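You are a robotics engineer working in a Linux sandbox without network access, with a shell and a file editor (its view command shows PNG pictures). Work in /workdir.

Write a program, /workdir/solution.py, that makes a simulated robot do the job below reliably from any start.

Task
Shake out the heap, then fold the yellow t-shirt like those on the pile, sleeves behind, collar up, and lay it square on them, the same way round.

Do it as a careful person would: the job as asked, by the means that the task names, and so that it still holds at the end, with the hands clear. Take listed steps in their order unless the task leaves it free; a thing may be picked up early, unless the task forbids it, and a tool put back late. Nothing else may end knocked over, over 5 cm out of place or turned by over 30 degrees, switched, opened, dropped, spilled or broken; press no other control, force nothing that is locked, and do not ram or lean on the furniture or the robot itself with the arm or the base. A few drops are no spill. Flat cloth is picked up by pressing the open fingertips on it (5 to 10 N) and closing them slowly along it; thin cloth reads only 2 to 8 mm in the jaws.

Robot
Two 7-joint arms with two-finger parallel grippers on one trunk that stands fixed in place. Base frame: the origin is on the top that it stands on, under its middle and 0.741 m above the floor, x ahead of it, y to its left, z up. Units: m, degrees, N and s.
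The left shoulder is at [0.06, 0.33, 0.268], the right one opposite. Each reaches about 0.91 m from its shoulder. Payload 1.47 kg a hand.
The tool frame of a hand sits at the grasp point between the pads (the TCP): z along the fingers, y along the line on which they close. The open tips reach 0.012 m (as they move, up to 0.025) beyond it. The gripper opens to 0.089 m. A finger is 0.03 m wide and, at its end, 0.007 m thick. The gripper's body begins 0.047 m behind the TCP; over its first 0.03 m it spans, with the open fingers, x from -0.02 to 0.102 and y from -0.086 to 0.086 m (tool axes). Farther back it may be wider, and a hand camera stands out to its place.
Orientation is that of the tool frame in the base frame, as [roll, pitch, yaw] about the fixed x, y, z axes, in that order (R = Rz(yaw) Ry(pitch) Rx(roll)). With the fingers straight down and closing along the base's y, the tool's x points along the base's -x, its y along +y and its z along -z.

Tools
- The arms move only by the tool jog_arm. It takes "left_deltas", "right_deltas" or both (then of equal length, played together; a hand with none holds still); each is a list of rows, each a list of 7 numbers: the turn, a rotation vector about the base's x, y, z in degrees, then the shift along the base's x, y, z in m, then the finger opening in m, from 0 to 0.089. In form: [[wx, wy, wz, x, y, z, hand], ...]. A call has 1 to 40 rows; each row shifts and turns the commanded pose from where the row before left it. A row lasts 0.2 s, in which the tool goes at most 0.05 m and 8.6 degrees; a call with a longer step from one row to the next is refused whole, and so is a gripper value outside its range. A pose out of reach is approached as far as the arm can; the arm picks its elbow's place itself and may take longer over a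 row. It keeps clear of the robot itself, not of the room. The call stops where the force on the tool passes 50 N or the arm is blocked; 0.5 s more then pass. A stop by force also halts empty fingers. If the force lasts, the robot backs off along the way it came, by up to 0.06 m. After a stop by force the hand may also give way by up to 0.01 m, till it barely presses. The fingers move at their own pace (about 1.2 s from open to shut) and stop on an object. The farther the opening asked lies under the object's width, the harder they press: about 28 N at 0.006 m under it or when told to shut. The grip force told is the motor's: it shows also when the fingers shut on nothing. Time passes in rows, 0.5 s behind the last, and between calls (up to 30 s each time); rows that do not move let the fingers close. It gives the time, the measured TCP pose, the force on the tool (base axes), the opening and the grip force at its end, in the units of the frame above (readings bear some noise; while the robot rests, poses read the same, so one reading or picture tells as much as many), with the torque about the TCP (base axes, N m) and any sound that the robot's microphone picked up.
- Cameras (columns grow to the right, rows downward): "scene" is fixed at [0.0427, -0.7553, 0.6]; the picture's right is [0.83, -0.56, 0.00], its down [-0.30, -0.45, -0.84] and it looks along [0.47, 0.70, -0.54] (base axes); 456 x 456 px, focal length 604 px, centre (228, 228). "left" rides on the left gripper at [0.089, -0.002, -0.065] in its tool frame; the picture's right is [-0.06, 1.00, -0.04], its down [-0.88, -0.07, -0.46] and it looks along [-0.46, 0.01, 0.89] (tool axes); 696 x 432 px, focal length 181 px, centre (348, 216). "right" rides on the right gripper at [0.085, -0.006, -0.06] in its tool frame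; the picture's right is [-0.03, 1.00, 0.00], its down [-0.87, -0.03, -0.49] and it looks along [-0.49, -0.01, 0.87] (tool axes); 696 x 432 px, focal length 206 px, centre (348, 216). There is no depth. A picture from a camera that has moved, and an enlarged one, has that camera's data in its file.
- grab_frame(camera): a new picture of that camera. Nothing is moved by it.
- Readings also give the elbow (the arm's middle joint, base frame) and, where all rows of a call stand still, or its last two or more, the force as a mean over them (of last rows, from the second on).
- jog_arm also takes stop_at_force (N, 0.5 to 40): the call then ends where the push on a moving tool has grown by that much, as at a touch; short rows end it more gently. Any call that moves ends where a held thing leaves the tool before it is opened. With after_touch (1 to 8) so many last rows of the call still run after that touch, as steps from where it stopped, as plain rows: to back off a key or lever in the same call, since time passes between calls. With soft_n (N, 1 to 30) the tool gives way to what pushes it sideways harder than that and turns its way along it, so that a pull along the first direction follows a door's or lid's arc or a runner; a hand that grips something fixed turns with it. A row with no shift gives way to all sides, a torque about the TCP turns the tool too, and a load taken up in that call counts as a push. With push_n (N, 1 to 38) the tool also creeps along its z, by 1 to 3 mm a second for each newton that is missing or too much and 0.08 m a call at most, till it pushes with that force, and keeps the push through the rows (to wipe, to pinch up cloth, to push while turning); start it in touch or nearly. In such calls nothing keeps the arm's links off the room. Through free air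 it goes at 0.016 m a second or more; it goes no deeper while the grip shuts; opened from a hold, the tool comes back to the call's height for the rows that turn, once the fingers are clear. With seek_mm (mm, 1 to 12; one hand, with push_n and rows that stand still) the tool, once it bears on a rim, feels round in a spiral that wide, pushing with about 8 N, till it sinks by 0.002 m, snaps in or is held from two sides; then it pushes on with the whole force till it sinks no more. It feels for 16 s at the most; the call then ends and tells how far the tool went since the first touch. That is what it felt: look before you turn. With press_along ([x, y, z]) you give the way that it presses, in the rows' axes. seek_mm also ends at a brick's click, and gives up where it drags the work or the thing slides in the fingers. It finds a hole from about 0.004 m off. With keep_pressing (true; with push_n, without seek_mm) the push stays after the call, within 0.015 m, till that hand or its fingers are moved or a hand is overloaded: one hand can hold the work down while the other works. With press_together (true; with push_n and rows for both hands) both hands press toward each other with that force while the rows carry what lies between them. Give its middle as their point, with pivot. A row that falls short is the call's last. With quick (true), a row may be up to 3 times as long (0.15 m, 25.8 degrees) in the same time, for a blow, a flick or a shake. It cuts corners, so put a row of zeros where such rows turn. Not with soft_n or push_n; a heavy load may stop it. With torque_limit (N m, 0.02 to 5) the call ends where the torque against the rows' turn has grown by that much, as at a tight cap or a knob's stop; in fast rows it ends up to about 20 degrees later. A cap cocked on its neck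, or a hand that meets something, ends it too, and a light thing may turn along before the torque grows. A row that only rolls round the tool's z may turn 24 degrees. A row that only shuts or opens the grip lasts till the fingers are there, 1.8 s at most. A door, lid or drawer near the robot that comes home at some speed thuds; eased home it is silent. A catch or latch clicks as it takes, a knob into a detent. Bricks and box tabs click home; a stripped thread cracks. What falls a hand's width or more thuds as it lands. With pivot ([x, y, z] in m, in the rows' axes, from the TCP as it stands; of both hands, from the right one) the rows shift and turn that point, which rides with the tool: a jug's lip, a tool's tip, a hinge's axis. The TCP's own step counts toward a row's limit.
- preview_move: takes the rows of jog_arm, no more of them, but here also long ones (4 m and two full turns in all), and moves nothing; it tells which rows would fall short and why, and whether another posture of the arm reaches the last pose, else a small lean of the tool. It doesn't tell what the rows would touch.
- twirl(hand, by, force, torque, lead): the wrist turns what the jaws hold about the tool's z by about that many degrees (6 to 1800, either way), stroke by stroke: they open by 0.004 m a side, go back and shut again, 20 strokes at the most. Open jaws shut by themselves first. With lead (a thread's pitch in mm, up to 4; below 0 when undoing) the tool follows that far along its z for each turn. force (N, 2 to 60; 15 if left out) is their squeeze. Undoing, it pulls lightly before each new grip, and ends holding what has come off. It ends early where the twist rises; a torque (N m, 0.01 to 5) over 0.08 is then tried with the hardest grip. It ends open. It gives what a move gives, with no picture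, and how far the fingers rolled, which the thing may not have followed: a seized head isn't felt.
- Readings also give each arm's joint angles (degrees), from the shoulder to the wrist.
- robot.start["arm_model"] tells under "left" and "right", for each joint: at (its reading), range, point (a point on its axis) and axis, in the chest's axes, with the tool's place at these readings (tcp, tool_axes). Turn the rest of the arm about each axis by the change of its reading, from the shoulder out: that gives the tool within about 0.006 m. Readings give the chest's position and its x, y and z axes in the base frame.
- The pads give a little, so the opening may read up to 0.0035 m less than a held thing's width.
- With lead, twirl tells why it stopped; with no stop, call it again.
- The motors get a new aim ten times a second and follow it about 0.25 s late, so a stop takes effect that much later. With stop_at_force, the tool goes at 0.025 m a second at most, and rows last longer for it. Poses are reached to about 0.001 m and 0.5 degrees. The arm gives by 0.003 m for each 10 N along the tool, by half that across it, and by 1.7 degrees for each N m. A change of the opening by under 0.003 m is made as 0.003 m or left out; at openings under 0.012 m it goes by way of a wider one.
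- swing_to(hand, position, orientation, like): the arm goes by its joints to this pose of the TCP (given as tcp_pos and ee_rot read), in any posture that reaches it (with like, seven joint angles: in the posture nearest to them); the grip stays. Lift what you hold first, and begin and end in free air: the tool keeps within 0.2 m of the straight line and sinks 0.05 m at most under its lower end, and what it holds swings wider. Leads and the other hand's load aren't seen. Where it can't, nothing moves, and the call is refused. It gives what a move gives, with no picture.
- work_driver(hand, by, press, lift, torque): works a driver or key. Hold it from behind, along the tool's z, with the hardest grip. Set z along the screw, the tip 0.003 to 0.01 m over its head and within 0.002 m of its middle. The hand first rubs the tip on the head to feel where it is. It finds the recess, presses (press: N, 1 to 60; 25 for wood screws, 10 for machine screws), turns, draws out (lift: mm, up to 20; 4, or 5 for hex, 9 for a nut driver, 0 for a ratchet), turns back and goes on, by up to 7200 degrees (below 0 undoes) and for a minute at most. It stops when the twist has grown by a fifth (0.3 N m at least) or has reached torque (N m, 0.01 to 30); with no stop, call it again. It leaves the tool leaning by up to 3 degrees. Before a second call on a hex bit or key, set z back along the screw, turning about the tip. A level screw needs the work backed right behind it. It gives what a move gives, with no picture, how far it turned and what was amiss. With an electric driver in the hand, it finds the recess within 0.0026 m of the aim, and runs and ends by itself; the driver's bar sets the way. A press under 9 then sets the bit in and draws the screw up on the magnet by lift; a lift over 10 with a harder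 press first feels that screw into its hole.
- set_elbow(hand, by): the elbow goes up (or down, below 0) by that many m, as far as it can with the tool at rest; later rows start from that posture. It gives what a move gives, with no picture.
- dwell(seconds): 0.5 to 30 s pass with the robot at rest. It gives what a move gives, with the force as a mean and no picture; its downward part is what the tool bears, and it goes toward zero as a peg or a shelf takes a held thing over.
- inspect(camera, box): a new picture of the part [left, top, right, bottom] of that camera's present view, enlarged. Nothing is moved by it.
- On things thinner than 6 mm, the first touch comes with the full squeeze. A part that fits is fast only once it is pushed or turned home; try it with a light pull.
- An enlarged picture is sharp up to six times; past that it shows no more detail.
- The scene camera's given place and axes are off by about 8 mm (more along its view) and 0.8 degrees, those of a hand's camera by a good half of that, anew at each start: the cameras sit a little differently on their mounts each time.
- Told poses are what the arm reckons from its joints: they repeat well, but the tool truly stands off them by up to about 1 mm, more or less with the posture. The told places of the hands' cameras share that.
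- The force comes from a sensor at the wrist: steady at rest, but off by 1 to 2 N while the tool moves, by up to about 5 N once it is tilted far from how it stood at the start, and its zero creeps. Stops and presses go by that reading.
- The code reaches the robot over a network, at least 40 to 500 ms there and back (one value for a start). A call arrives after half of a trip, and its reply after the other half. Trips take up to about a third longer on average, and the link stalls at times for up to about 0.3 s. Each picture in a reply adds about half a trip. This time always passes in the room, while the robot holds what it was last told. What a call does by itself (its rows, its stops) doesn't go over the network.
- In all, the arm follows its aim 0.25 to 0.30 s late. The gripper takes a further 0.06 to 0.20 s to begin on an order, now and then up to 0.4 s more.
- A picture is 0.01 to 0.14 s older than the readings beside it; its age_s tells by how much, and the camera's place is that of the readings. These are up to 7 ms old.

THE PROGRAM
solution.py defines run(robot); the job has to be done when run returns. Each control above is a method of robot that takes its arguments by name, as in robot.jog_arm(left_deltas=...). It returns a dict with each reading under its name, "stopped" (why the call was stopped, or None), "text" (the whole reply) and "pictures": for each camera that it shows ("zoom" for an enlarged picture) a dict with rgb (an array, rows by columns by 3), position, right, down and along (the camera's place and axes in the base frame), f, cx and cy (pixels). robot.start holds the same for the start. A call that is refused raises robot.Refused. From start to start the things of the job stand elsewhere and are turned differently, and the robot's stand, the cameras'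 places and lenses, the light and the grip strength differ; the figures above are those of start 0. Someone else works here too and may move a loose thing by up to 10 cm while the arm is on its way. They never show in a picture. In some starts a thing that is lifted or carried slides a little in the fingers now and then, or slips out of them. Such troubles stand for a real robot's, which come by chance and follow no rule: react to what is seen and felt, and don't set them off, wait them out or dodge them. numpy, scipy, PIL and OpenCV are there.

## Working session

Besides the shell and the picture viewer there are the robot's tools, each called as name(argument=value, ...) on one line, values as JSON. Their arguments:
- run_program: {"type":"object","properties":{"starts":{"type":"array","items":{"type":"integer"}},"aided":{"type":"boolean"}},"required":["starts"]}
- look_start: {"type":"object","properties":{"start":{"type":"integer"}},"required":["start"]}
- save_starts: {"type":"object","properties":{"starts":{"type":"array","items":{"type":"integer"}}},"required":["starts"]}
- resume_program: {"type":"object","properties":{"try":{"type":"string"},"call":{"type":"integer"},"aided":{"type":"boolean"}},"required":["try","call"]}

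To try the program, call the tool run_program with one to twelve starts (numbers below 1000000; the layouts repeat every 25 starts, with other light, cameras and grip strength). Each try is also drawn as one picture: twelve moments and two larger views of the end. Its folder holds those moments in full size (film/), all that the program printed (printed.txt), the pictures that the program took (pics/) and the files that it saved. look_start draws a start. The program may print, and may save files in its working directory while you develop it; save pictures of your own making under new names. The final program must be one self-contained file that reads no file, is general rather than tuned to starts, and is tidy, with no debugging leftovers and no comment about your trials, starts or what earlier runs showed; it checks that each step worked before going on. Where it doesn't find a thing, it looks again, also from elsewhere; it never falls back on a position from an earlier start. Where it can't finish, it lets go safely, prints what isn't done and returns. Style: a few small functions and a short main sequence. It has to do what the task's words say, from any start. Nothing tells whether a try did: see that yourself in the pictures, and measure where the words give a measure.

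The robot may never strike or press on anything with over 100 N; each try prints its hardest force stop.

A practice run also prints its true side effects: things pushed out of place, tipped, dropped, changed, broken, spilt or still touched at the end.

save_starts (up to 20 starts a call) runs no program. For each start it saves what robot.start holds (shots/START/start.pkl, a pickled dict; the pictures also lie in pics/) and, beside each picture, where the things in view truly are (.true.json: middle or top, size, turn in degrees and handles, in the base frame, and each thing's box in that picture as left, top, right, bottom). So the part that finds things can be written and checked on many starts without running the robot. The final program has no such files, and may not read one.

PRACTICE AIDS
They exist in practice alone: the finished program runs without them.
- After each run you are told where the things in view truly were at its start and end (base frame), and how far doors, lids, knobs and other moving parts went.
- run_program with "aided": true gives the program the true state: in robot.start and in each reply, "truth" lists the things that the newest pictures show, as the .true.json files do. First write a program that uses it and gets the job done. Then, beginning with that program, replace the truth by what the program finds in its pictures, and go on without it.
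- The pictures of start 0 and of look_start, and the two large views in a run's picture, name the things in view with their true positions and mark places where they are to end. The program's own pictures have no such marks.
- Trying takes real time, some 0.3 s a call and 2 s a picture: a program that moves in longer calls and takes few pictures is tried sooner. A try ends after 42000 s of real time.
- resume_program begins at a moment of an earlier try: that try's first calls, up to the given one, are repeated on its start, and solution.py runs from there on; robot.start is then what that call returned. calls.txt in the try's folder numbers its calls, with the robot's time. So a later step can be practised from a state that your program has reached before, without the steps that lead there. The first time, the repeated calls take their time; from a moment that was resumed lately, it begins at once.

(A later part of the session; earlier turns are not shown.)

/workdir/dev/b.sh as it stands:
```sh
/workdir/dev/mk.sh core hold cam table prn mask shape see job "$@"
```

```bash
cd /workdir/dev; cat job.py
```

```text
# ---------------------------------------------------------------- ways of two hands

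CORNERS = np.array([[0, 0], [0, 0.16], [0.26, 0.16], [0.26, 0.195], [0.33, 0.2], [0.39, 0.16], [0.435, 0.055], [0.425, 0]])
OUTLINE = np.vstack([np.linspace(a, b, 6) * [1, side] for a, b in itertools.pairwise(CORNERS) for side in (1, -1)])
BODY = [0.05, 0.12, 0.2]   # where its width is measured
HEM_SPAN = WIDTH - 0.022
CREASE = np.array([[0.022, 0.087, 0.155], [0.403, 0.079, 0.185]])   # its ends, and how high they are raised
MIDDLE_SPAN = 0.134
SHOULDERS = np.array([[0.112, 0.067, 0.004], [0.112, -0.067, 0.004]])   # from the print
LIFTING = np.array([[0.21, 0, 0.006], [0.21, 0, 0.15], [0.21, 0, 0.29]])
STACKING = np.array([[-0.135, 0, 0.235], [-0.13, 0, 0.175], [0.052, 0, 0.05], [0.086, 0, 0.025]])


def laying(length):
    """The path on which a hanging sheet of this length is drawn down flat."""
    return np.array([[length + 0.05, 0, length + 0.03], [length - 0.04, 0, length - 0.035], [0.06, 0, 0.045], [0.02, 0, 0.009]])


def between(middles, line, span):
    """Both hands' fingertips, a span apart round these middles; line is the bearing from right to left."""
    half = at_height(np.asarray(span)[..., None] / 2 * unit(line), 0)
    return {"left": middles + half, "right": middles - half}


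def abreast(path, frames, sign, span):
    """Both hands beside a path given in a frame; with sign 1 the left hand is on the frame's left."""
    return between(placed(path, frames), frames[..., 2:] + 90 * sign, span)


def side_fold(frames, side, crease=CREASE):
    """The paths on which the ends of a crease are raised till the side hangs free, and laid down on top of it."""
    swing = np.array([[0, 0, 0], [0, -0.3, 0.47], [0, -0.95, 1], [0, -0.42, 0.5], [0, -0.09, 0.16], [0, 0.01, 0.06]])
    return [placed(([along, across, 0] + up * swing) * [1, side, 1], frames) for along, across, up in crease]


def joined(*paths):
    """Two-hand paths, linked by moves in which the line between the hands turns without the arms crossing."""
    whole = paths[0]
    for path in paths[1:]:
        ends = [(p["left"][k], p["right"][k]) for p, k in ((whole, -1), (path, 0))]
        link = np.linspace(*[[*(a + b) / 2, 90 + wrap(bearing(a - b) - 90), norm(a - b)] for a, b in ends], 6)[1:-1]
        link = between(link[:, :3], link[:, 3], link[:, 4])
        whole = {hand: np.vstack([whole[hand], link[hand], path[hand]]) for hand in HANDS}
    return whole


def side_by_side(paths):
    """Poses for hands that are close together: leaning apart, and turned alike with the cameras off the arms' feet."""
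    def twist(heading):
        return max((np.abs(wrap(heading - azimuth(hand, path))) + 40 * (norm(path[:, :2] - BASE[hand]) < 0.22)).max()
                   for hand, path in paths.items())

    line = bearing(paths["left"] - paths["right"])
    heading = min(line, line + 180, key=twist)
    left = np.c_[paths["left"], heading, -3 * unit(line)]
    return {"left": left, "right": np.c_[paths["right"], heading, tilt_for("left", left) + 20 * unit(line)]}


def posed(paths):
    """Poses for two paths: jaws closing square to the line between the hands, unless they would not be level."""
    line = paths["left"] - paths["right"]
    if norm(line[0]) < 0.19:
        return side_by_side(paths)
    options = []
    for hand in HANDS:
        out, lean = azimuth(hand, paths[hand]), lean_for(hand, paths[hand][0])
        options.append([])
        for turn in range(0, 360, 15):
            roll = np.unwrap(wrap(bearing(line) + turn - out), period=360)
            cost = unit(turn)[1] ** 2 + (lean * unit(roll[0])[1] / 6) ** 2 + (np.abs(roll).max() / 165) ** 12
            options[-1].append((cost, np.c_[paths[hand], out + roll, 0 * out, 0 * out]))

    def cost_of(left, right):
        gap = np.min([norm(left[1][:, :2] + a * unit(left[1][:, 3]) - right[1][:, :2] - b * unit(right[1][:, 3]))
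                      for a, b in ((0, 0.09), (0.09, 0), (0.09, 0.09))])
        return left[0] + right[0] + 100 * max(0.115 - gap, 0)

    best = min(itertools.product(*options), key=lambda both: cost_of(*both))
    return {hand: option[1] for hand, option in zip(HANDS, best)}


def part(ways, which):
    return {hand: way[which] for hand, way in ways.items()}


def best_place(bench, outline, sign, span, afterwards):
    """The frame at which a hanging sheet is best laid down: on free table, and handy for the arms now and afterwards."""
    frames = np.stack(np.meshgrid(np.arange(0.1, 0.66, 0.015), np.arange(-0.5, 0.5, 0.015), np.arange(-180, 180, 7.5)), -1)
    frames = frames[bench.free(frames[..., :2]) > min(0.12, bench.free(bench.middle) / 2)]
    length = outline[:, 0].max()
    frames[:, :2] -= length / 2 * unit(frames[:, 2])

    def cramped(frames):
        body = bench.free(placed(np.clip(outline, [0, -WIDTH / 2], [length, WIDTH / 2]), frames)).min(-1)
        whole = bench.free(placed(outline, frames)).min(-1)
        return (np.minimum(body - 0.03, 0) / 0.025) ** 2 + (np.minimum(whole - 0.015, 0) / 0.06) ** 2

    cost = np.zeros(len(frames))
    for term in (cramped, lambda frames: strain(abreast(laying(length), frames, sign, span), pinch=False), afterwards):
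        hopeful = cost < cost.min() + 2
        frames, cost = frames[hopeful], cost[hopeful] + term(frames[hopeful])
    return frames[cost.argmin()]


def to_take(sign, *places):
    """The cost of taking the shirt by both its sides, so far along the frames."""
    return lambda frames: sum(5 * strain(abreast([[along, 0, 0]], frames, sign, HEM_SPAN)) for along in places)


def to_fold(frames):
    def for_side(ways):
        rolls = [lean_for(hand, way[..., 0, :]) * unit(azimuth(hand, way[..., 0, :]) - frames[..., 2])[..., 1]
                 for hand, way in ways.items()]
        return strain(ways) + sum((roll / 7) ** 2 for roll in rolls)

    sides = [np.min([for_side(dict(zip(hands, side_fold(frames, side)))) for hands in (HANDS, HANDS[::-1])], 0)
             for side in (1, -1)]
    middle = abreast(LIFTING, frames, -1, MIDDLE_SPAN)
    twist = wrap(azimuth("right", middle["right"][..., 0, :]) - frames[..., 2] - 150) + 60
    return sum(sides) + 2 * strain(middle) + np.clip((twist - 150) / 12, 0, 2) ** 2


# ---------------------------------------------------------------- shaking out

def grip(arms, ways, opening, inward):
    """Pinches the cloth where the ways begin; a hand that gets none of it tries again, nearer to a point inside it."""
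    poses = {hand: way[0] + [0, 0, 0.005, 0, 0, 0] for hand, way in ways.items()}
    arms.pinch(poses, opening)
    if not arms.holds(poses):
        for hand, pose in poses.items():
            pose[:2] += (not arms.holds([hand])) * 0.01 * unit(bearing(inward - pose[:2]))
        arms.release(poses)
        arms.pinch(poses, max(opening, 0.04))
    if not arms.holds(poses):
        raise Failed("the fingers do not get hold of the cloth")


def put_down(arms, bench):
    """Lets go of the shirt; if it hangs from a hand, after drawing it down across the middle of the table."""
    for hand, other in (HANDS[::-1], HANDS):
        if arms.holds([hand]):
            arms.release([other])
            side = np.sign(BASE[hand][1])
            path = at_height(bench.middle, bench.z) + [[0, 0, 0.55], [0, -0.12 * side, 0.45], [0, 0.16 * side, 0.03]]
            ways = {hand: np.vstack([at_height(arms.pose(hand), 0.2), at_height(arms.pose(hand), 0.45), path]),
                    other: np.tile([0.36, -0.5 * side, 0.4], (5, 1))}
            arms.move({h: np.c_[way, azimuth(h, way), np.zeros((5, 2))] for h, way in ways.items()})
    arms.release(HANDS)


def drag(arms, bench, pick, inward):
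    """Takes the shirt by one point to the middle of the table."""
    hand = min(HANDS, key=lambda hand: strain({hand: pick[None]}))
    arms.travel(SURVEYS[1])
    grip(arms, {hand: [np.r_[pick + [0, 0, bench.z], azimuth(hand, pick), 0, 0]]}, 0.04, inward)
    put_down(arms, bench)


def stretch(arms):
    """Draws the hands apart till the cloth between them is taut; returns their span."""
    def span_and_pull():
        line = arms.pose("left")[:3] - arms.pose("right")[:3]
        pull = np.subtract(arms.reading["right_wrist_force"], arms.reading["left_wrist_force"]) / 2
        return norm(line), line / norm(line), pull @ line / norm(line)

    arms.shift(HANDS, [0, 0, 0], 3)
    span, line, slack = span_and_pull()
    pull = slack
    while span < 0.45 and pull - slack < 0.7:
        arms.jog({hand: [np.r_[0, 0, 0, step * line]] + [np.zeros(6)] * 3 for hand, step in zip(HANDS, (0.014, -0.014))})
        if not arms.holds(HANDS):
            raise Failed("the shirt slipped")
        span, line, pull = span_and_pull()
    return span


def shake_and_lay(arms, bench, picks, inward, path, frame, sign, slack=False):
    """Lifts the shirt by two points, shakes it and draws it down onto the table so that it trails along the frame."""
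    if strain(picks) > 3:
        return drag(arms, bench, picks[min(HANDS, key=lambda hand: strain({hand: picks[hand]}))][0], inward)
    span = norm(picks["left"][0] - picks["right"][0])
    paths = joined({hand: tip + [[0, 0, 0], [0, 0, 0.15]] for hand, tip in picks.items()},
                   between(at_height([bench.middle], 0.52), 90, span), abreast(path, frame, sign, span))
    ways = posed({hand: tips + [0, 0, bench.z] for hand, tips in paths.items()})
    grip(arms, ways, 0.04 if slack else 0.032, inward)
    bench.felt(min(arms.pose(hand)[2] for hand in HANDS))
    arms.carry(part(ways, np.s_[1:7]), 0.045)
    if slack:
        apart = (paths["left"] - paths["right"]) * (stretch(arms) / span - 1) / 2
        ways["left"][:, :3] += apart
        ways["right"][:, :3] -= apart
    arms.jog(dict.fromkeys(HANDS, [[0, 0, 0, 0, 0, up] for up in (-0.07, 0, 0.07, 0) * 2]), quick=True)
    arms.carry(part(ways, np.s_[7:12]))
    arms.shift(HANDS, [0, 0, 0], 3)
    arms.carry(part(ways, np.s_[12:]))
    arms.release(HANDS)


def open_out(arms, bench, cells, used):
    """Shakes a heap out by two far corners; returns where they were laid down."""
    picks = shared_out(at_height(far_corners(cells, used), 0)[:, None])
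    length = 0.36 if used else 0.3
    outline = np.vstack([np.clip(OUTLINE, [0, -0.17], [length, 0.17]), [[0, 0.22], [0, -0.22]]])
    frame = best_place(bench, outline, -1, 0.42, to_take(1, 0.275))
    shake_and_lay(arms, bench, picks, cells.mean(0), laying(length + 0.02), frame, -1, slack=True)
    return [arms.pose(hand)[:2] for hand in HANDS]


def lay_by_hem(arms, bench, cells, hem):
    """Shakes the shirt by its hem and lays it down for folding, or first so that the hands can change corners."""
    picks = {sign: {hand: hem_corner(cells, hem, side * sign)[None] for hand, side in zip(HANDS, (1, -1))}
             for sign in (1, -1)}
    sign, length, afterwards = -1, LENGTH, to_fold
    if strain(picks[-1]) > max(1.2, strain(picks[1])):
        sign, length, afterwards = 1, 0.28, to_take(-1, 0.01)
    frame = best_place(bench, np.minimum(OUTLINE, length), sign, HEM_SPAN, afterwards)
    shake_and_lay(arms, bench, picks[sign], cells.mean(0), laying(length), frame, sign)


def lay_by_shoulders(arms, bench, shoulders, chest, turn_over=False):
    """Shakes the shirt by its shoulders and lays it down with its hem open."""
    picks = shared_out(shoulders[:, None])
    line = (picks["left"] - picks["right"])[0]
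    sign = np.sign(wrap(bearing(line) - bearing(chest - shoulders.mean(0)[:2]))) * (-1 if turn_over else 1)
    frame = best_place(bench, [LENGTH, 0] - OUTLINE, sign, norm(line), to_take(sign, 0.02, LENGTH - 0.03))
    shake_and_lay(arms, bench, picks, chest, laying(LENGTH), frame, sign)


def find_chest(bench, cells):
    """The frame of the shirt's print, pointing to its collar; None unless print and shoulders lie open."""
    mark = bench.print_near(np.r_[cells.mean(0), 0], bench.z + 0.015, 0.12)
    for chest in [] if mark is None else [mark[:3], mark[:3] + [0, 0, 180]]:
        if all(abs(edge(cells, chest, [0, across], 0, 0.02)[0] - 0.143) < 0.02 for across in (-0.06, 0, 0.06)):
            return chest
    return None


def spread_out(arms, bench):
    """Shakes the shirt out till it lies flat and face up where it can be folded; returns its points and its hem."""
    used = []
    for _ in range(10):
        cells = bench.shirt()
        hem = find_hem(cells)
        if hem is None:
            chest = find_chest(bench, cells)
            if chest is None:
                used = open_out(arms, bench, cells, used)
            else:
                lay_by_shoulders(arms, bench, placed(SHOULDERS, chest), chest[:2])
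            continue
        length = min(edge(cells, hem, [0.2, side * CREASE[1, 1]], 0, 0.03)[0] for side in (1, -1))
        width = -np.diff(side_edges(cells, hem, BODY), axis=0).max()
        chest = placed([max(length - 0.14, 0.24), 0], hem)
        face_down = length > 0.8 * LENGTH and bench.print_near(np.r_[chest, hem[2]], bench.z + 0.004, 0.07) is None
        in_place = length > 0.8 * LENGTH and to_fold(hem) < 5
        if face_down or in_place and length < 0.88 * LENGTH:
            shoulders = [[edge(cells, hem, [0.2, across], 0, 0.03)[0] - 0.016, across, 0] for across in (0.12, -0.12)]
            lay_by_shoulders(arms, bench, placed(shoulders, hem), chest, face_down)
        elif in_place and length > 0.915 * LENGTH and width > 0.96 * WIDTH:
            return cells, centred(cells, hem, BODY)
        else:
            lay_by_hem(arms, bench, cells, hem)
    raise Failed("the shirt does not come to lie flat")


# ---------------------------------------------------------------- folding

def fold_side(arms, bench, cells, hem, side):
    """Folds one side with its sleeve behind the body; returns the points that the shirt then covers."""
    for _ in range(2):
        crease = CREASE.copy()
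        crease[1, 0] = min(crease[1, 0], edge(cells, hem, [0.2, side * crease[1, 1]], 0, 0.03)[0] - 0.024)
        crease[0, 0] += edge(cells, hem, [0.1, side * crease[0, 1]], 180, 0.03)[0]
        ways = posed(shared_out([path + [0, 0, bench.z] for path in side_fold(hem, side, crease)]))
        grip(arms, ways, 0.045, cells.mean(0))
        arms.carry(part(ways, np.s_[1:]), 0.03)
        arms.release(HANDS)
        cells, stations = bench.shirt(), np.arange(0.05, 0.38, 0.04)
        reach = side * side_edges(cells, hem, stations)[(1 - side) // 2]
        if np.abs(reach - np.interp(stations, *CREASE.T[:2]) - 0.016).max() < 0.016:
            return cells
    raise Failed("a side does not fold behind")


def fold_sides(arms, bench, cells, hem):
    """Folds the shirt into a strip, allowing for how far the first fold draws it aside; returns the strip's frame."""
    folded = fold_side(arms, bench, cells, hem, -1)
    drawn = np.mean(side_edges(folded, hem, BODY)[0] - side_edges(cells, hem, BODY)[0])
    hem = np.r_[placed([0, drawn], hem), hem[2]]
    folded = fold_side(arms, bench, folded, hem, 1)
    return squared(folded, centred(folded, hem, [*BODY, 0.27, 0.36]))


def squared(cells, strip):
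    """A strip's frame, moved so that its middle lies a packet's length from the collar and runs as the hem does."""
    collar = np.mean([edge(cells, strip, [0.3, across], 0, 0.04)[0] for across in (0.055, -0.055)])
    left, right = (edge(cells, strip, [0.1, across], 180, 0.03) for across in (0.06, -0.06))
    angle = strip[2] + np.clip(0.7 * (bearing(left - right) - 90), -4, 4)
    return np.r_[placed([collar - 0.22, 0], strip) - LIFTING[0, 0] * unit(angle), angle]


def lay_on_pile(arms, bench, strip):
    """Lifts the strip by its middle, so that it hangs doubled, and lays it on the pile, collar first."""
    pile = bench.pile + [0, 0, 180]
    ways = side_by_side(joined(abreast(LIFTING + [0, 0, bench.z], strip, -1, MIDDLE_SPAN),
                               abreast(STACKING + [0, 0, bench.pile_z], pile, 1, MIDDLE_SPAN)))
    for way, side in zip(ways.values(), (1, -1)):
        way[-4:-1, 4:] -= 14 * unit(pile[2] + 90 * side)   # keeps the hanging sides from flaring
        way[-2:, 4:] -= 25 * unit(pile[2])   # lays the fold flat
    grip(arms, ways, 0.07, strip[:2])
    arms.carry(part(ways, np.s_[1:8]), 0.03)
    arms.shift(HANDS, [0, 0, 0], 3)
    arms.carry(part(ways, np.s_[8:]), 0.03)
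    arms.release(HANDS)


def check_pile(bench):
    """Makes sure that the shirt lies square on the pile, with nothing sticking out."""
    bench.stand_round(bench.pile, 0.45, 25)
    mark = bench.print_near(bench.pile_print(), bench.pile_z + 0.032, 0.08)
    cells = bench.cloth(bench.pile, 0.22, bench.pile_z + 0.012, bench.on_table)
    if mark is None or mark[3] < bench.pile_z + 0.015:
        raise Failed("the shirt's front is not on top of the pile")
    if norm(local(mark, bench.pile_print())) > 0.025 or abs(mark[2] - bench.pile[2]) > 10:
        raise Failed("the shirt lies askew on the pile")
    if (np.abs(local(cells, bench.pile)) > PILE_HALF + 0.025).sum() * CELL ** 2 > 0.0001:
        raise Failed("part of the shirt sticks out of the pile")


def clear_pile(arms, bench):
    """Takes the shirt off the pile again, if it lies there."""
    bench.stand_round(bench.pile, 0.45, 25)
    mark = bench.print_near(bench.pile_print(), bench.pile_z, 0.12)
    if mark is None:
        drag(arms, bench, at_height(bench.pile_print(), PILE_HEIGHT + 0.015), bench.pile[:2])
    elif mark[3] > bench.pile_z + 0.015:
        lay_by_shoulders(arms, bench, placed(SHOULDERS + [0, 0, PILE_HEIGHT + 0.015], mark), mark[:2])


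def run(robot):
    arms, bench, trouble = Arms(robot), None, None
    for _ in range(ATTEMPTS):
        try:
            bench = bench or Bench(arms)
            if trouble:
                clear_pile(arms, bench)
            cells, hem = spread_out(arms, bench)
            strip = fold_sides(arms, bench, cells, hem)
            lay_on_pile(arms, bench, strip)
            check_pile(bench)
            return
        except Failed as failure:
            trouble = failure
            put_down(arms, bench)
    print("The shirt is not folded and on the pile:", trouble)
```

```bash
cd /workdir/dev; cat mk.sh dbg.py dbg2.py res.py x12.py x10.py smoke.py sub.py lint.py w.py
```

```text
#!/bin/bash
cd /workdir/dev; cat $(for f in "$@"; do echo $f.py; done) > ../solution.py; python3 -c "import sys; sys.path.insert(0,'/workdir'); import solution"


import os, pickle, time
START = int(os.getcwd().split("start")[-1].split("_")[0]) if "start" in os.getcwd() else -1
DATA = {}
def log(*a):
    with open("log.txt", "a") as f: print(*a, file=f)
_jog = Arms.jog
def jog(self, rows, **o):
    t = time.time()
    ok = _jog(self, rows, **o)
    r = self.reading
    log("jog", len(next(iter(rows.values()))), o, "%.0fs t=%.1f" % (time.time() - t, r["t"]), *[(h[0], np.round(self.pose(h), 3).tolist(), r[h + "_wrist_force"], r[h + "_width"], [int(j) for j in r[h + "_joint angles"]]) for h in rows])
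    if not ok:
        m = "STOP t=%.1f %s %s" % (r["t"], r["stopped"], [l[:160] for l in r["text"].split("\n") if "reach" in l])
        log(m)
        if r['stopped'] or len(next(iter(rows.values()))) != 6: print(m)
    return ok
Arms.jog = jog
def keep(name, value):
    DATA[name] = value
    pickle.dump(DATA, open("d.pkl", "wb"))
def note(*a):
    a = [np.round(x, 3).tolist() if isinstance(x, (np.ndarray, np.floating, float)) else x for x in a]
    log("##", *a)
COUNT = [0]
_find_cloth = find_cloth
def find_cloth(pictures, points, height, region):
    t = time.process_time(); c = _find_cloth(pictures, points, height, region)
    name = "c%02d" % COUNT[0]; COUNT[0] += 1
    pickle.dump((pictures, points[[0, 0, -1], [0, -1, 0]], height, region.astype(np.float16), c.astype(np.float32)), open(name + ".pkl", "wb"))
    F = np.r_[points[0, 0], bearing(points[0, -1] - points[0, 0])]
    m = np.zeros(region.shape, bool); ij = np.round(local(c, F) / CELL).astype(int); m[ij[:, 1], ij[:, 0]] = True
    ims = []
    for p in pictures:
        col, seen = from_above(p, points, height)
        im = np.clip(np.exp(col) - 12, 0, 255).astype(np.uint8)[..., ::-1].copy(); im[~(seen & (region > 0.003))] //= 2; im[grown(m, 1) & ~m] = (255, 0, 0); ims.append(im[::-1])
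    cv2.imwrite("v_" + name + ".png", np.hstack(ims)); note(name, len(c) * CELL ** 2, time.process_time() - t)
    return c
def traced(name, show, owner=None):
    f = getattr(owner, name) if owner else globals()[name]
    def g(*a, **k):
        r = f(*a, **k); note(name, *show(r, *a)); return r
    if owner: setattr(owner, name, g)
    else: globals()[name] = g
traced("find_print", lambda r, *a: r)
traced("find_hem", lambda r, c: [r] + ([] if r is None else [side_edges(c, r, [.05, .12, .2]), np.array([edge(c, r, [.2, s], 0, .03)[0] for s in (.075, -.075)])]))
traced("best_place", lambda r, B, o, sign, span, aft: (aft.__name__, r, sign, "room", room(abreast(laying(o[:, 0].max()), r, sign, span))))
traced("mount_errors", lambda r, v: (len(v), *r))
traced("centred", lambda r, c, *a: (r, side_edges(c, r, [.04, .12, .21, .3, .37])))
traced("print_near", lambda r, B, *a: [r, getattr(B, "pile_z", 0)], Bench)
traced("find_chest", lambda r, *a: [r])
traced("stretch", lambda r, *a: [r])
traced("pinch", lambda r, A, poses, o: [o, [A.reading[h + "_width"] for h in poses], np.array([A.pose(h)[2] for h in poses])], Arms)
traced("shirt", lambda r, B, *a: [B.pile, B.z, B.pile_z, keep("bench", {k: v for k, v in vars(B).items() if k not in ("arms",)})], Bench)
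_check_pile = check_pile
def check_pile(B):
    got = {}
    pn, cl = B.print_near, B.cloth
    B.print_near = lambda *a: got.setdefault("mark", pn(*a))
    B.cloth = lambda *a: got.setdefault("cells", cl(*a))
    try:
        _check_pile(B)
    finally:
        del B.print_near, B.cloth
        wanted, mark = np.r_[placed(PRINT_ON_PILE, B.pile), B.pile[2]], got["mark"]
        q = local(got["cells"], B.pile)
        print("end t=%.0f" % B.arms.reading["t"], None if mark is None else (np.round(local(mark, wanted), 3).tolist(), float(round(mark[2] - wanted[2], 1)), float(round(mark[3] - B.pile_z, 3))), np.round(q.min(0), 3), np.round(q.max(0), 3))
        keep("end", (B.close_ups(B.pile, 0.17), B.pile, B.pile_z))
_put_down = put_down
def put_down(arms, bench):
    import sys
    e = sys.exc_info()[1]
    if e is not None:
        print("FAILED t=%.0f" % arms.reading["t"], e); note("FAILED", str(e))
    return _put_down(arms, bench)
LIMIT = 400
_shirt = Bench.shirt
def shirt(self):
    r = _shirt(self)
    if self.arms.reading["t"] > LIMIT: raise Over
    return r
Bench.shirt = shirt
_run = run
def run(robot):
    try: _run(robot)
    except Over: print("OVER")
def resumed(robot, run, idx):
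    arms = Arms(robot); B = Bench.__new__(Bench)
    vars(B).update(pickle.load(open(f"/workdir/runs/{run}/d.pkl", "rb"))["bench"]); B.arms = arms
    return arms, B, pickle.load(open(f"/workdir/runs/{run}/c{idx:02d}.pkl", "rb"))[4].astype(float)
def truth(B):
    T = B.arms.robot.grab_frame(camera="right").get("truth")
    if not T: return
    T = T["things"] if isinstance(T, dict) else T
    s = [t for t in T if "yellow" in t["name"]][0]
    print("true", *[(k, np.round(local(np.array(s[k]), B.pile), 3).tolist()) for k in ("centre", "corners", "own_corners", "neck")], s["top_z"])
def snap(arms, name):
    ims = [arms.robot.inspect(camera=h, box=[148, 110, 548, 360])["pictures"]["zoom"]["rgb"] for h in HANDS]
    cv2.imwrite(name + ".png", np.hstack(ims)[..., ::-1])
import json
def params():
    q = json.load(open("/workdir/dev/queue.json")); json.dump(q[1:], open("/workdir/dev/queue.json", "w")); print(q[0]); return q[0]
SHOTS = []
def scene(arms, point, radius=0.19):
    p = arms.robot.grab_frame(camera="scene")["pictures"]["scene"] if not SHOTS else scene.p
    scene.p = p
    c = project(p, point); r = min(radius * p["f"] / norm(np.subtract(point, p["position"])), 227); c = np.clip(c, r, 455 - r)
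    SHOTS.append(arms.robot.inspect(camera="scene", box=[int(v) for v in (*(c - r), *(c + r))])["pictures"]["zoom"]["rgb"])
    cv2.imwrite("side.png", np.hstack([cv2.resize(s, (380, 380)) for s in SHOTS])[..., ::-1])
LOW = []
def side_views(B):
    tip = placed([-0.02, 0.27], B.pile); to = bearing(B.pile[:2] - tip)
    poses = {"right": np.r_[tip, 0.16, to + 180, 30 * unit(to)]}
    B.arms.travel(poses); B.arms.move({h: p - [0, 0, .1, 0, 0, 0] for h, p in poses.items()})
    p = B.arms.robot.grab_frame(camera="right")["pictures"]["right"]; c = project(p, at_height(B.pile, 0.05))
    LOW.append(B.arms.robot.inspect(camera="right", box=[int(v) for v in (*(c - [100, 62]), *(c + [100, 62]))])["pictures"]["zoom"]["rgb"][::-1, ::-1, ::-1])
    cv2.imwrite("low.png", np.hstack(LOW))
def extents(B):
    """true extents of the yellow shirt in the pile frame, from truth boxes seen along each edge's vertical plane"""
    A, out, ims = B.arms, [], []
    for hand, cam, head, axis, sign in (("right", (-0.13, 0.1), 180, 1, 1), ("left", (-0.13, -0.1), 180, 1, -1), ("right", (-0.115, 0.13), 90, 0, -1), ("right", (0.11, 0.13), 90, 0, 1)):
        poses = dict(SURVEYS[1]); h = B.pile[2] + head
        poses[hand] = np.r_[placed(cam, B.pile) - 0.087 * unit(h), 0.25, h, 0, 0]
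        if room({k: p[:3] for k, p in poses.items()}) < 0.03: out.append(np.nan); continue
        A.opening.update(dict.fromkeys(HANDS, OPEN)); A.travel(poses)
        r = A.robot.grab_frame(camera=hand); p = remounted(r["pictures"][hand], B.errors[HANDS.index(hand)])
        T = r.get("truth")
        z = remounted(A.robot.inspect(camera=hand, box=box_round(p, B.pile, 0.16))["pictures"]["zoom"], B.errors[HANDS.index(hand)]); z["tcp"] = A.tcp(hand)
        im = np.clip(np.exp(from_above(z, grid(B.pile, .15, .001), B.pile_z + .02)[0]) - 12, 0, 255).astype(np.uint8)[..., ::-1].copy()
        for k in ((95, 110), (115, 130))[1 - axis]:
            if axis: im[150 + sign * k, ::4] = (255, 0, 0)
            else: im[::4, 150 + sign * k] = (255, 0, 0)
        ims.append(np.rot90(im[::-1]))
        if not T: continue
        T = T["things"] if isinstance(T, dict) else T
        b = [t for t in T if "yellow" in t["name"]][0]["box"]; b = b[hand] if isinstance(b, dict) else b
        row = project(p, at_height(placed([0.06 * axis, 0], B.pile), B.pile_z + 0.015))[1]
        out.append(sign * max(sign * local(on_level(p, np.array([[b[0], row], [b[2], row]]), B.pile_z + 0.015), B.pile)[:, axis]))
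        note("cam", local(p["position"], B.pile), b)
    cv2.imwrite("edges.png", np.hstack(ims)); print("ext", np.round(out, 3))
def truth2(B):
    T = B.arms.robot.grab_frame(camera="right").get("truth")
    if not T: return
    T = T["things"] if isinstance(T, dict) else T
    s = [t for t in T if "yellow" in t["name"]][0]
    print("mm", *[k + " " + str(np.round(1000 * local(np.array(s[k]), B.pile)).astype(int).tolist()).replace(" ", "") for k in ("centre", "corners", "own_corners", "neck")], "top", round(s["top_z"] - B.pile_z, 3))
LIMIT = 760
FAULT = {3: "hem", 0: "side", 2: "flip", 6: "stack"}.get(START % 25); PASS = [0]
_c = check_pile
def check_pile(B):
    PASS[0] += 1
    try: _c(B)
    finally: truth2(B); keep("end%d" % PASS[0], DATA["end"])
    if PASS[0] == 1: raise Failed("forced")
_carry = Arms.carry
def carry(self, ways, step=0.035):
    global FAULT
    import sys
    who = sys._getframe(1).f_code.co_name; who2 = sys._getframe(2).f_code.co_name
    if PASS[0] == 1 and (FAULT == "hem" and who2 == "lay_by_hem" or FAULT == "side" and who == "fold_side" or FAULT == "stack" and who == "lay_on_pile"):
        _carry(self, ways if FAULT != "side" else part(ways, np.s_[:2]), step)
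        hands = HANDS if FAULT == "stack" else ["left"]; FAULT = None; print("drop")
        self.jog({h: [[0] * 6 + [0.04]] for h in hands}); self.shift(hands, [0, 0, 0.05], 2); self.jog({h: [[0] * 6 + [0.0]] for h in hands})
        raise Failed("dropped")
    _carry(self, ways, step)
Arms.carry = carry
_lbs = lay_by_shoulders
def lay_by_shoulders(arms, bench, shoulders, chest, turn_over=False):
    global FAULT
    note("shoulders", turn_over)
    if FAULT == "flip" and PASS[0] == 1: FAULT, turn_over = None, True
    _lbs(arms, bench, shoulders, chest, turn_over)
_c = check_pile
def check_pile(B):
    try: _c(B)
    finally: truth2(B); extents(B)
# smoke.py run : runs solution.py on a stub robot, with perception canned from that run
import sys,os,glob,pickle,re; os.makedirs('/tmp/sm_start%s'%sys.argv[-1][-3:],exist_ok=True); os.chdir('/tmp/sm_start%s'%sys.argv[-1][-3:])
d=sorted(glob.glob(f'/workdir/runs/*{sys.argv[1]}'))[-1]; D=pickle.load(open(d+'/d.pkl','rb'))['bench']
looks=[]; 
for l in open(d+'/log.txt'):
    if re.match(r'## c\d\d',l): last=l[3:6]
    if l.startswith('## shirt'): looks.append(pickle.load(open(f'{d}/{last}.pkl','rb'))[4].astype(float))
src=open('/workdir/solution.py').read(); k=src.index('# ---------------------------------------------------------------- the bench')
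exec(compile(src[:k],'/workdir/solution.py','exec'))
N=[0]
def find_cloth(p,points,h,r): return pickle.load(open(d+'/c00.pkl','rb'))[4]*1. if h>.025 else looks[N[0]%(len(looks)+1)%len(looks)]
def find_table(*a): return D['table'],D['half']
def find_print(p,h,a,r):
    m=np.r_[placed(PRINT_ON_PILE,D['pile']),D['pile'][2]%180]; z=.034+.033*(N[0]%(len(looks)+1)==len(looks))
    if r<.5 and norm(a[:2]-m[:2])>.1: m,z=np.array(a[:3]),h
    m[:2]=on_level(p,project(p,at_height(m,z)),h); return m,.95
exec(compile('\n'*src[:k].count('\n')+src[k:],'/workdir/solution.py','exec'))
class R:
    class Refused(Exception): pass
    def __init__(s):
        s.start=pickle.load(open('/workdir/shots/0/start.pkl','rb')); s.r=dict(s.start,stopped=None,text=''); s.T0={h:s.T(h) for h in HANDS}
    def T(s,h): return np.array(s.r[h+'_tcp_pos']),Rotation.from_euler('xyz',s.r[h+'_ee_rot'],degrees=True)
    def jog_arm(s,**o):
        s.r=dict(s.r); held=any(s.r[h+'_width']<.01 for h in HANDS); assert len({len(v) for k,v in o.items() if 'deltas' in k})==1
        for h in HANDS:
            if h+'_deltas' not in o: continue
            p,r=s.T(h); q=3 if o.get('quick') else 1; assert 0<len(o[h+'_deltas'])<=40
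            for w in o[h+'_deltas']:
                assert len(w)==7 and norm(w[:3])<=8.6*q and norm(w[3:6])<=.05*q and 0<=w[6]<=.089,w
                p=p+w[3:6]; r=Rotation.from_rotvec(w[:3],degrees=True)*r
            s.r.update({h+'_tcp_pos':p.tolist(),h+'_ee_rot':r.as_euler('xyz',degrees=True).tolist(),h+'_width':max(w[6],.004),h+'_wrist_force':[0,0,o.get('push_n',0)],h+'_joint angles':[0]*7})
        N[0]+=held and not any(s.r[h+'_width']<.01 for h in HANDS)
        return s.r
    def swing_to(s,**o): return s.r
    def grab_frame(s,camera):
        p=dict(s.start['pictures'][camera])
        if camera in HANDS:
            (a,A),(b,B)=s.T0[camera],s.T(camera); Q=B*A.inv(); p.update({k:Q.apply(p[k]) for k in ('right','down','along')},position=b+Q.apply(p['position']-a))
        return dict(s.r,pictures={camera:p,'zoom':p},truth=[dict(name='yellow',centre=[0,0,0],corners=[[0,0,0]]*4,own_corners=[[0,0,0]]*4,neck=[0,0,0],top_z=0)])
    def inspect(s,camera,box): return s.grab_frame(camera)
run(R()); print('smoke done',N)
def sub(p,*pairs):
    p='/workdir/dev/'+p; s=open(p).read()
    for a,b in pairs:
        assert s.count(a)==1,(p,a,s.count(a)); s=s.replace(a,b)
    open(p,'w').write(s)
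def swap(p,start,end,new):
    p='/workdir/dev/'+p; s=open(p).read(); a=s.index(start); b=s.index(end,a) if end else len(s); open(p,'w').write(s[:a]+new+s[b:])
import ast,sys,builtins,symtable
src=open('/workdir/solution.py').read()
top=symtable.symtable(src,'s','exec')
names={s.get_name() for s in top.get_symbols() if s.is_assigned() or s.is_imported() or s.is_namespace()}|set(dir(builtins))
used=set()
def walk(t):
    for s in t.get_symbols():
        if s.is_global() and s.is_referenced():
            used.add(s.get_name())
            if s.get_name() not in names: print('undefined',s.get_name(),'in',t.get_name())
        if t.get_type()=='function' and s.is_local() and not s.is_referenced() and s.get_name()!='_' and not any(s.get_name() in c.get_identifiers() for c in t.get_children()): print('unused local',s.get_name(),'in',t.get_name())
    for c in t.get_children(): walk(c)
walk(top)
print('unused',[s.get_name() for s in top.get_symbols() if s.get_name() not in used and not s.is_referenced()])
T=ast.parse(src); attrs={n.attr for n in ast.walk(T) if isinstance(n,ast.Attribute)}
print('unused methods',[f.name for c in T.body if isinstance(c,ast.ClassDef) for f in c.body if isinstance(f,ast.FunctionDef) and f.name not in attrs and f.name!='__init__'])
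print('long',[i+1 for i,l in enumerate(src.split('\n')) if len(l)>120])
# w.py size cols run[:from[:to]]... : each accepted look in base axes (x up, y left) with the next pinch points and the step taken
import sys; sys.path.insert(0,'/workdir')
import os,pickle,glob,re; os.chdir('/tmp')
from solution import *
S,cols=int(sys.argv[1]),int(sys.argv[2]); ims=[]; H=.33
for a in sys.argv[3:]:
    r,*rest=a.split(':'); d=sorted(glob.glob(f'/workdir/runs/*{r}'))[-1]; looks=[]
    for l in open(d+'/log.txt'):
        if re.match(r'## c\d\d',l): last=l[3:6]
        elif l.startswith('## shirt'): looks.append([last,'',[]])
        elif l.startswith('jog'): jog=l
        elif not looks: pass
        elif l.startswith('## pinch'): looks[-1][2]+=[(t[0],t[1][:2]) for t in eval('['+jog[jog.index(" ('"):].replace(") (","),(")+']')]; looks[-1][1]+=' '+''.join('%d,'%(w*1e4) for w in eval(l[l.index('['):l.index(']')+1]))[:-1]
        elif l.startswith('## find_hem'): looks[-1][1]+='' if 'None' in l else 'H'
        elif l.startswith('## shoulders'): looks[-1][1]+='T' if 'True' in l else 'S'
        elif l.startswith('## FAILED'): looks[-1][1]+=' F'
    for c,label,picks in looks[slice(*map(int,rest),*[None]*(2-len(rest)))]:
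        P,_,z,_,cells=pickle.load(open(f'{d}/{c}.pkl','rb')); F=np.r_[(cells.min(0)+cells.max(0))/2,0]; p=min(P,key=lambda p:norm(p['position'][:2]-F[:2]))
        col,seen=from_above(p,grid(F,H,2*H/(S-1)),z); im=np.clip(np.exp(col)-12,0,255).astype(np.uint8)[...,::-1].copy(); im[~seen]=60
        px=lambda q:np.clip(((local(q,F)+H)/2/H*(S-1)).round().astype(int),0,S-1); m=np.zeros((S,S),bool); ij=px(cells); m[ij[:,1],ij[:,0]]=1; im[grown(m,1)&~m]=(90,0,0)
        for h,q in picks[:2]: cv2.circle(im,tuple(px(np.array(q))),4,(255,0,0) if h=='l' else (0,0,255),2)
        im=np.ascontiguousarray(np.rot90(im[::-1])); cv2.putText(im,r[-3:]+c+label,(2,12),0,.42,(255,255,255)); ims.append(im)
while len(ims)%cols: ims.append(0*ims[0])
cv2.imwrite('/tmp/a.png',np.vstack([np.hstack(ims[i:i+cols]) for i in range(0,len(ims),cols)]))
```

```bash
cd /workdir; cat > dev/x13.py <<'E'
LIMIT = 420
E
dev/b.sh dbg dbg2 x13 && timeout 500 python3 dev/smoke.py 047_start552 2>&1 | tail -5
```

```text
end t=0 ([0.0, -0.0], 0.0, 0.033) [-0.109 -0.087] [0.138 0.11 ]
smoke done [5]
```

run_program(starts=[701,704,705,709,711,712,715,717,718,719,720,722])

```text
start 701: the program ran to its end; ended at 198 s after 148 calls; force stops 0; side effects: none; picture: runs/052_start701/film.png
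truly, at the start (base frame, m): yellow t-shirt middle [0.461, -0.301, 0.022], its own corners (two of the hem, then the upper outer ends) [[0.424, -0.231, -0.008], [0.461, -0.293, -0.008], [0.392, -0.387, -0.009], [0.508, -0.219, -0.009]], the middle of its top edge [0.475, -0.387, -0.005], 21% lying open; folded t-shirt middle [0.29, 0.132, 0.021], turned 107.0 degrees; folded t-shirt middle [0.294, 0.138, 0.0], turned 105.0 degrees
truly, at the end (base frame, m): yellow t-shirt middle [0.303, 0.134, 0.051], its own corners (two of the hem, then the upper outer ends) [[0.258, 0.083, 0.063], [0.193, 0.143, 0.041], [0.293, 0.092, 0.057], [0.247, 0.162, 0.067]], the middle of its top edge [0.207, 0.099, 0.033], 26% lying open
end t=196 ([0.003, 0.001], 0.9, 0.037) [-0.116 -0.101] [0.112 0.097]

start 704: the program ran to its end; ended at 196 s after 144 calls; force stops 0; side effects: none; picture: runs/052_start704/film.png
truly, at the start (base frame, m): yellow t-shirt middle [0.39, -0.269, 0.023], its own corners (two of the hem, then the upper outer ends) [[0.331, -0.216, -0.007], [0.388, -0.262, -0.007], [0.354, -0.373, -0.008], [0.407, -0.176, -0.008]], the middle of its top edge [0.432, -0.345, -0.004], 21% lying open; folded t-shirt middle [0.215, 0.068, 0.022], turned 102.0 degrees; folded t-shirt middle [0.219, 0.075, 0.001], turned 100.0 degrees
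truly, at the end (base frame, m): yellow t-shirt middle [0.229, 0.072, 0.049], its own corners (two of the hem, then the upper outer ends) [[0.169, 0.028, 0.056], [0.129, 0.086, 0.047], [0.208, 0.025, 0.061], [0.174, 0.095, 0.051]], the middle of its top edge [0.122, 0.055, 0.035], 27% lying open
end t=193 ([0.003, -0.003], -1.3, 0.035) [-0.123 -0.103] [0.111 0.098]

start 705: the program ran to its end; ended at 429 s after 285 calls; force stops 0; side effects: none; picture: runs/052_start705/film.png
truly, at the start (base frame, m): yellow t-shirt middle [0.397, -0.376, 0.024], its own corners (two of the hem, then the upper outer ends) [[0.338, -0.323, -0.006], [0.395, -0.368, -0.006], [0.362, -0.48, -0.006], [0.413, -0.283, -0.006]], the middle of its top edge [0.441, -0.451, -0.002], 20% lying open; folded t-shirt middle [0.252, 0.111, 0.024], turned 159.0 degrees; folded t-shirt middle [0.243, 0.117, 0.003], turned 157.0 degrees
truly, at the end (base frame, m): yellow t-shirt middle [0.404, -0.203, -0.003], its own corners (two of the hem, then the upper outer ends) [[0.436, -0.475, 0.001], [0.652, -0.271, -0.006], [0.431, -0.041, -0.006], [0.237, -0.244, -0.006]], the middle of its top edge [0.272, -0.053, -0.006], 88% lying open
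FAILED t=418 the shirt does not come to lie flat
OVER

start 709: the program ran to its end; ended at 213 s after 145 calls; force stops 0; side effects: none; picture: runs/052_start709/film.png
truly, at the start (base frame, m): yellow t-shirt middle [0.579, -0.292, 0.027], its own corners (two of the hem, then the upper outer ends) [[0.532, -0.228, -0.004], [0.578, -0.284, -0.004], [0.523, -0.387, -0.004], [0.614, -0.204, -0.004]], the middle of its top edge [0.605, -0.374, 0.0], 21% lying open; folded t-shirt middle [0.349, 0.189, 0.026], turned 122.0 degrees; folded t-shirt middle [0.343, 0.202, 0.005], turned 119.0 degrees
truly, at the end (base frame, m): yellow t-shirt middle [0.36, 0.196, 0.052], its own corners (two of the hem, then the upper outer ends) [[0.308, 0.108, 0.038], [0.299, 0.18, 0.044], [0.344, 0.154, 0.048], [0.292, 0.218, 0.062]], the middle of its top edge [0.27, 0.127, 0.038], 26% lying open
end t=210 ([0.008, 0.005], 0.4, 0.035) [-0.117 -0.094] [0.116 0.093]

start 711: the program ran to its end; ended at 207 s after 145 calls; force stops 0; side effects: none; picture: runs/052_start711/film.png
truly, at the start (base frame, m): yellow t-shirt middle [0.522, -0.235, 0.023], its own corners (two of the hem, then the upper outer ends) [[0.468, -0.176, -0.007], [0.52, -0.227, -0.007], [0.477, -0.336, -0.008], [0.546, -0.144, -0.008]], the middle of its top edge [0.557, -0.314, -0.004], 21% lying open
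truly, at the end (base frame, m): yellow t-shirt middle [0.234, 0.213, 0.048], its own corners (two of the hem, then the upper outer ends) [[0.216, 0.143, 0.061], [0.155, 0.171, 0.041], [0.24, 0.176, 0.047], [0.189, 0.231, 0.052]], the middle of its top edge [0.157, 0.134, 0.035], 26% lying open
end t=205 ([0.009, -0.004], -2.8, 0.039) [-0.122 -0.1  ] [0.114 0.092]

start 712: the program ran to its end; ended at 235 s after 151 calls; force stops 0; side effects: none; picture: runs/052_start712/film.png
truly, at the start (base frame, m): yellow t-shirt middle [0.508, -0.228, 0.025], its own corners (two of the hem, then the upper outer ends) [[0.436, -0.196, -0.005], [0.504, -0.222, -0.005], [0.507, -0.338, -0.006], [0.495, -0.134, -0.006]], the middle of its top edge [0.572, -0.286, -0.001], 21% lying open; folded t-shirt middle [0.258, 0.159, 0.025], turned 150.0 degrees; folded t-shirt middle [0.255, 0.159, 0.003], turned 147.0 degrees
truly, at the end (base frame, m): yellow t-shirt middle [0.261, 0.166, 0.051], its own corners (two of the hem, then the upper outer ends) [[0.268, 0.059, 0.044], [0.19, 0.114, 0.039], [0.263, 0.117, 0.051], [0.201, 0.156, 0.065]], the middle of its top edge [0.204, 0.07, 0.037], 26% lying open
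end t=231 ([0.009, -0.005], -1.5, 0.036) [-0.119 -0.092] [0.117 0.097]

start 715: the program ran to its end; ended at 236 s after 144 calls; force stops 0; side effects: none; picture: runs/052_start715/film.png
truly, at the start (base frame, m): yellow t-shirt middle [0.613, -0.245, 0.029], its own corners (two of the hem, then the upper outer ends) [[0.572, -0.177, -0.001], [0.613, -0.237, -0.001], [0.548, -0.334, -0.002], [0.655, -0.16, -0.002]], the middle of its top edge [0.631, -0.329, 0.002], 21% lying open; folded t-shirt middle [0.288, 0.174, 0.028], turned 113.0 degrees; folded t-shirt middle [0.291, 0.18, 0.007], turned 111.0 degrees
truly, at the end (base frame, m): yellow t-shirt middle [0.3, 0.183, 0.052], its own corners (two of the hem, then the upper outer ends) [[0.23, 0.088, 0.047], [0.205, 0.182, 0.06], [0.267, 0.172, 0.049], [0.253, 0.199, 0.063]], the middle of its top edge [0.202, 0.137, 0.043], 29% lying open
end t=231 ([-0.001, 0.001], -1.4, 0.03) [-0.123 -0.113] [0.102 0.103]

start 717: the program ran to its end; ended at 206 s after 152 calls; force stops 0; side effects: none; picture: runs/052_start717/film.png
truly, at the start (base frame, m): yellow t-shirt middle [0.503, -0.272, 0.022], its own corners (two of the hem, then the upper outer ends) [[0.428, -0.247, -0.008], [0.498, -0.266, -0.008], [0.513, -0.382, -0.009], [0.481, -0.18, -0.009]], the middle of its top edge [0.573, -0.324, -0.005], 20% lying open; folded t-shirt middle [0.314, 0.13, 0.021], turned 130.0 degrees; folded t-shirt middle [0.306, 0.141, 0.0], turned 128.0 degrees
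truly, at the end (base frame, m): yellow t-shirt middle [0.32, 0.141, 0.047], its own corners (two of the hem, then the upper outer ends) [[0.292, 0.045, 0.037], [0.228, 0.117, 0.039], [0.3, 0.094, 0.05], [0.258, 0.124, 0.055]], the middle of its top edge [0.229, 0.071, 0.033], 28% lying open
STOP t=86.1 None ['left hand out of reach, approached as far as the arm can: row 10 (row 10: the arm would meet the other arm; short by 0.013 m and 1.0 degrees)']
end t=204 ([0.007, -0.007], -1.0, 0.033) [-0.114 -0.096] [0.118 0.102]

start 718: the program ran to its end; ended at 192 s after 146 calls; force stops 0; side effects: none; picture: runs/052_start718/film.png
truly, at the start (base frame, m): yellow t-shirt middle [0.437, -0.33, 0.027], its own corners (two of the hem, then the upper outer ends) [[0.366, -0.296, -0.004], [0.433, -0.323, -0.004], [0.434, -0.44, -0.004], [0.426, -0.236, -0.004]], the middle of its top edge [0.5, -0.39, 0.0], 20% lying open; folded t-shirt middle [0.226, 0.092, 0.026], turned 133.0 degrees; folded t-shirt middle [0.221, 0.099, 0.005], turned 130.0 degrees
truly, at the end (base frame, m): yellow t-shirt middle [0.235, 0.097, 0.051], its own corners (two of the hem, then the upper outer ends) [[0.213, -0.013, 0.04], [0.128, 0.07, 0.05], [0.192, 0.065, 0.046], [0.172, 0.061, 0.049]], the middle of its top edge [0.146, 0.033, 0.038], 28% lying open
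end t=190 ([0.002, -0.003], -3.8, 0.035) [-0.119 -0.105] [0.113 0.107]

start 719: the program ran to its end; ended at 206 s after 148 calls; force stops 0; side effects: none; picture: runs/052_start719/film.png
truly, at the start (base frame, m): yellow t-shirt middle [0.529, -0.239, 0.028], its own corners (two of the hem, then the upper outer ends) [[0.495, -0.167, -0.003], [0.53, -0.231, -0.003], [0.455, -0.321, -0.003], [0.58, -0.16, -0.003]], the middle of its top edge [0.539, -0.325, 0.001], 21% lying open; folded t-shirt middle [0.305, 0.181, 0.027], turned 126.0 degrees; folded t-shirt middle [0.297, 0.194, 0.006], turned 123.0 degrees
truly, at the end (base frame, m): yellow t-shirt middle [0.317, 0.189, 0.051], its own corners (two of the hem, then the upper outer ends) [[0.286, 0.061, 0.046], [0.238, 0.174, 0.057], [0.255, 0.175, 0.06], [0.273, 0.193, 0.065]], the middle of its top edge [0.235, 0.11, 0.039], 30% lying open
end t=204 ([0.004, 0.013], 0.3, 0.029) [-0.125 -0.104] [0.114 0.112]

start 720: the program ran to its end; ended at 198 s after 148 calls; force stops 0; side effects: none; picture: runs/052_start720/film.png
truly, at the start (base frame, m): yellow t-shirt middle [0.368, -0.19, 0.027], its own corners (two of the hem, then the upper outer ends) [[0.379, -0.112, -0.004], [0.373, -0.184, -0.004], [0.262, -0.22, -0.004], [0.454, -0.151, -0.004]], the middle of its top edge [0.33, -0.268, 0.0], 20% lying open; folded t-shirt middle [0.483, 0.164, 0.026], turned 85.0 degrees; folded t-shirt middle [0.485, 0.178, 0.005], turned 82.0 degrees
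truly, at the end (base frame, m): yellow t-shirt middle [0.494, 0.162, 0.052], its own corners (two of the hem, then the upper outer ends) [[0.391, 0.118, 0.045], [0.406, 0.234, 0.042], [0.461, 0.144, 0.062], [0.451, 0.212, 0.057]], the middle of its top edge [0.385, 0.159, 0.038], 26% lying open
end t=196 ([0.004, 0.001], 2.8, 0.032) [-0.115 -0.098] [0.114 0.106]

start 722: the program ran to its end; ended at 252 s after 143 calls; force stops 0; side effects: none; picture: runs/052_start722/film.png
truly, at the start (base frame, m): yellow t-shirt middle [0.288, -0.361, 0.03], its own corners (two of the hem, then the upper outer ends) [[0.29, -0.281, 0.0], [0.293, -0.354, 0.0], [0.186, -0.403, -0.001], [0.369, -0.311, -0.001]], the middle of its top edge [0.26, -0.443, 0.003], 21% lying open; folded t-shirt middle [0.504, 0.137, 0.029], turned 63.0 degrees; folded t-shirt middle [0.51, 0.138, 0.008], turned 60.0 degrees
truly, at the end (base frame, m): yellow t-shirt middle [0.516, 0.133, 0.054], its own corners (two of the hem, then the upper outer ends) [[0.406, 0.132, 0.044], [0.458, 0.221, 0.046], [0.475, 0.12, 0.054], [0.493, 0.186, 0.064]], the middle of its top edge [0.422, 0.182, 0.041], 27% lying open
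end t=246 ([0.005, -0.002], -1.7, 0.031) [-0.117 -0.102] [0.108 0.102]
```

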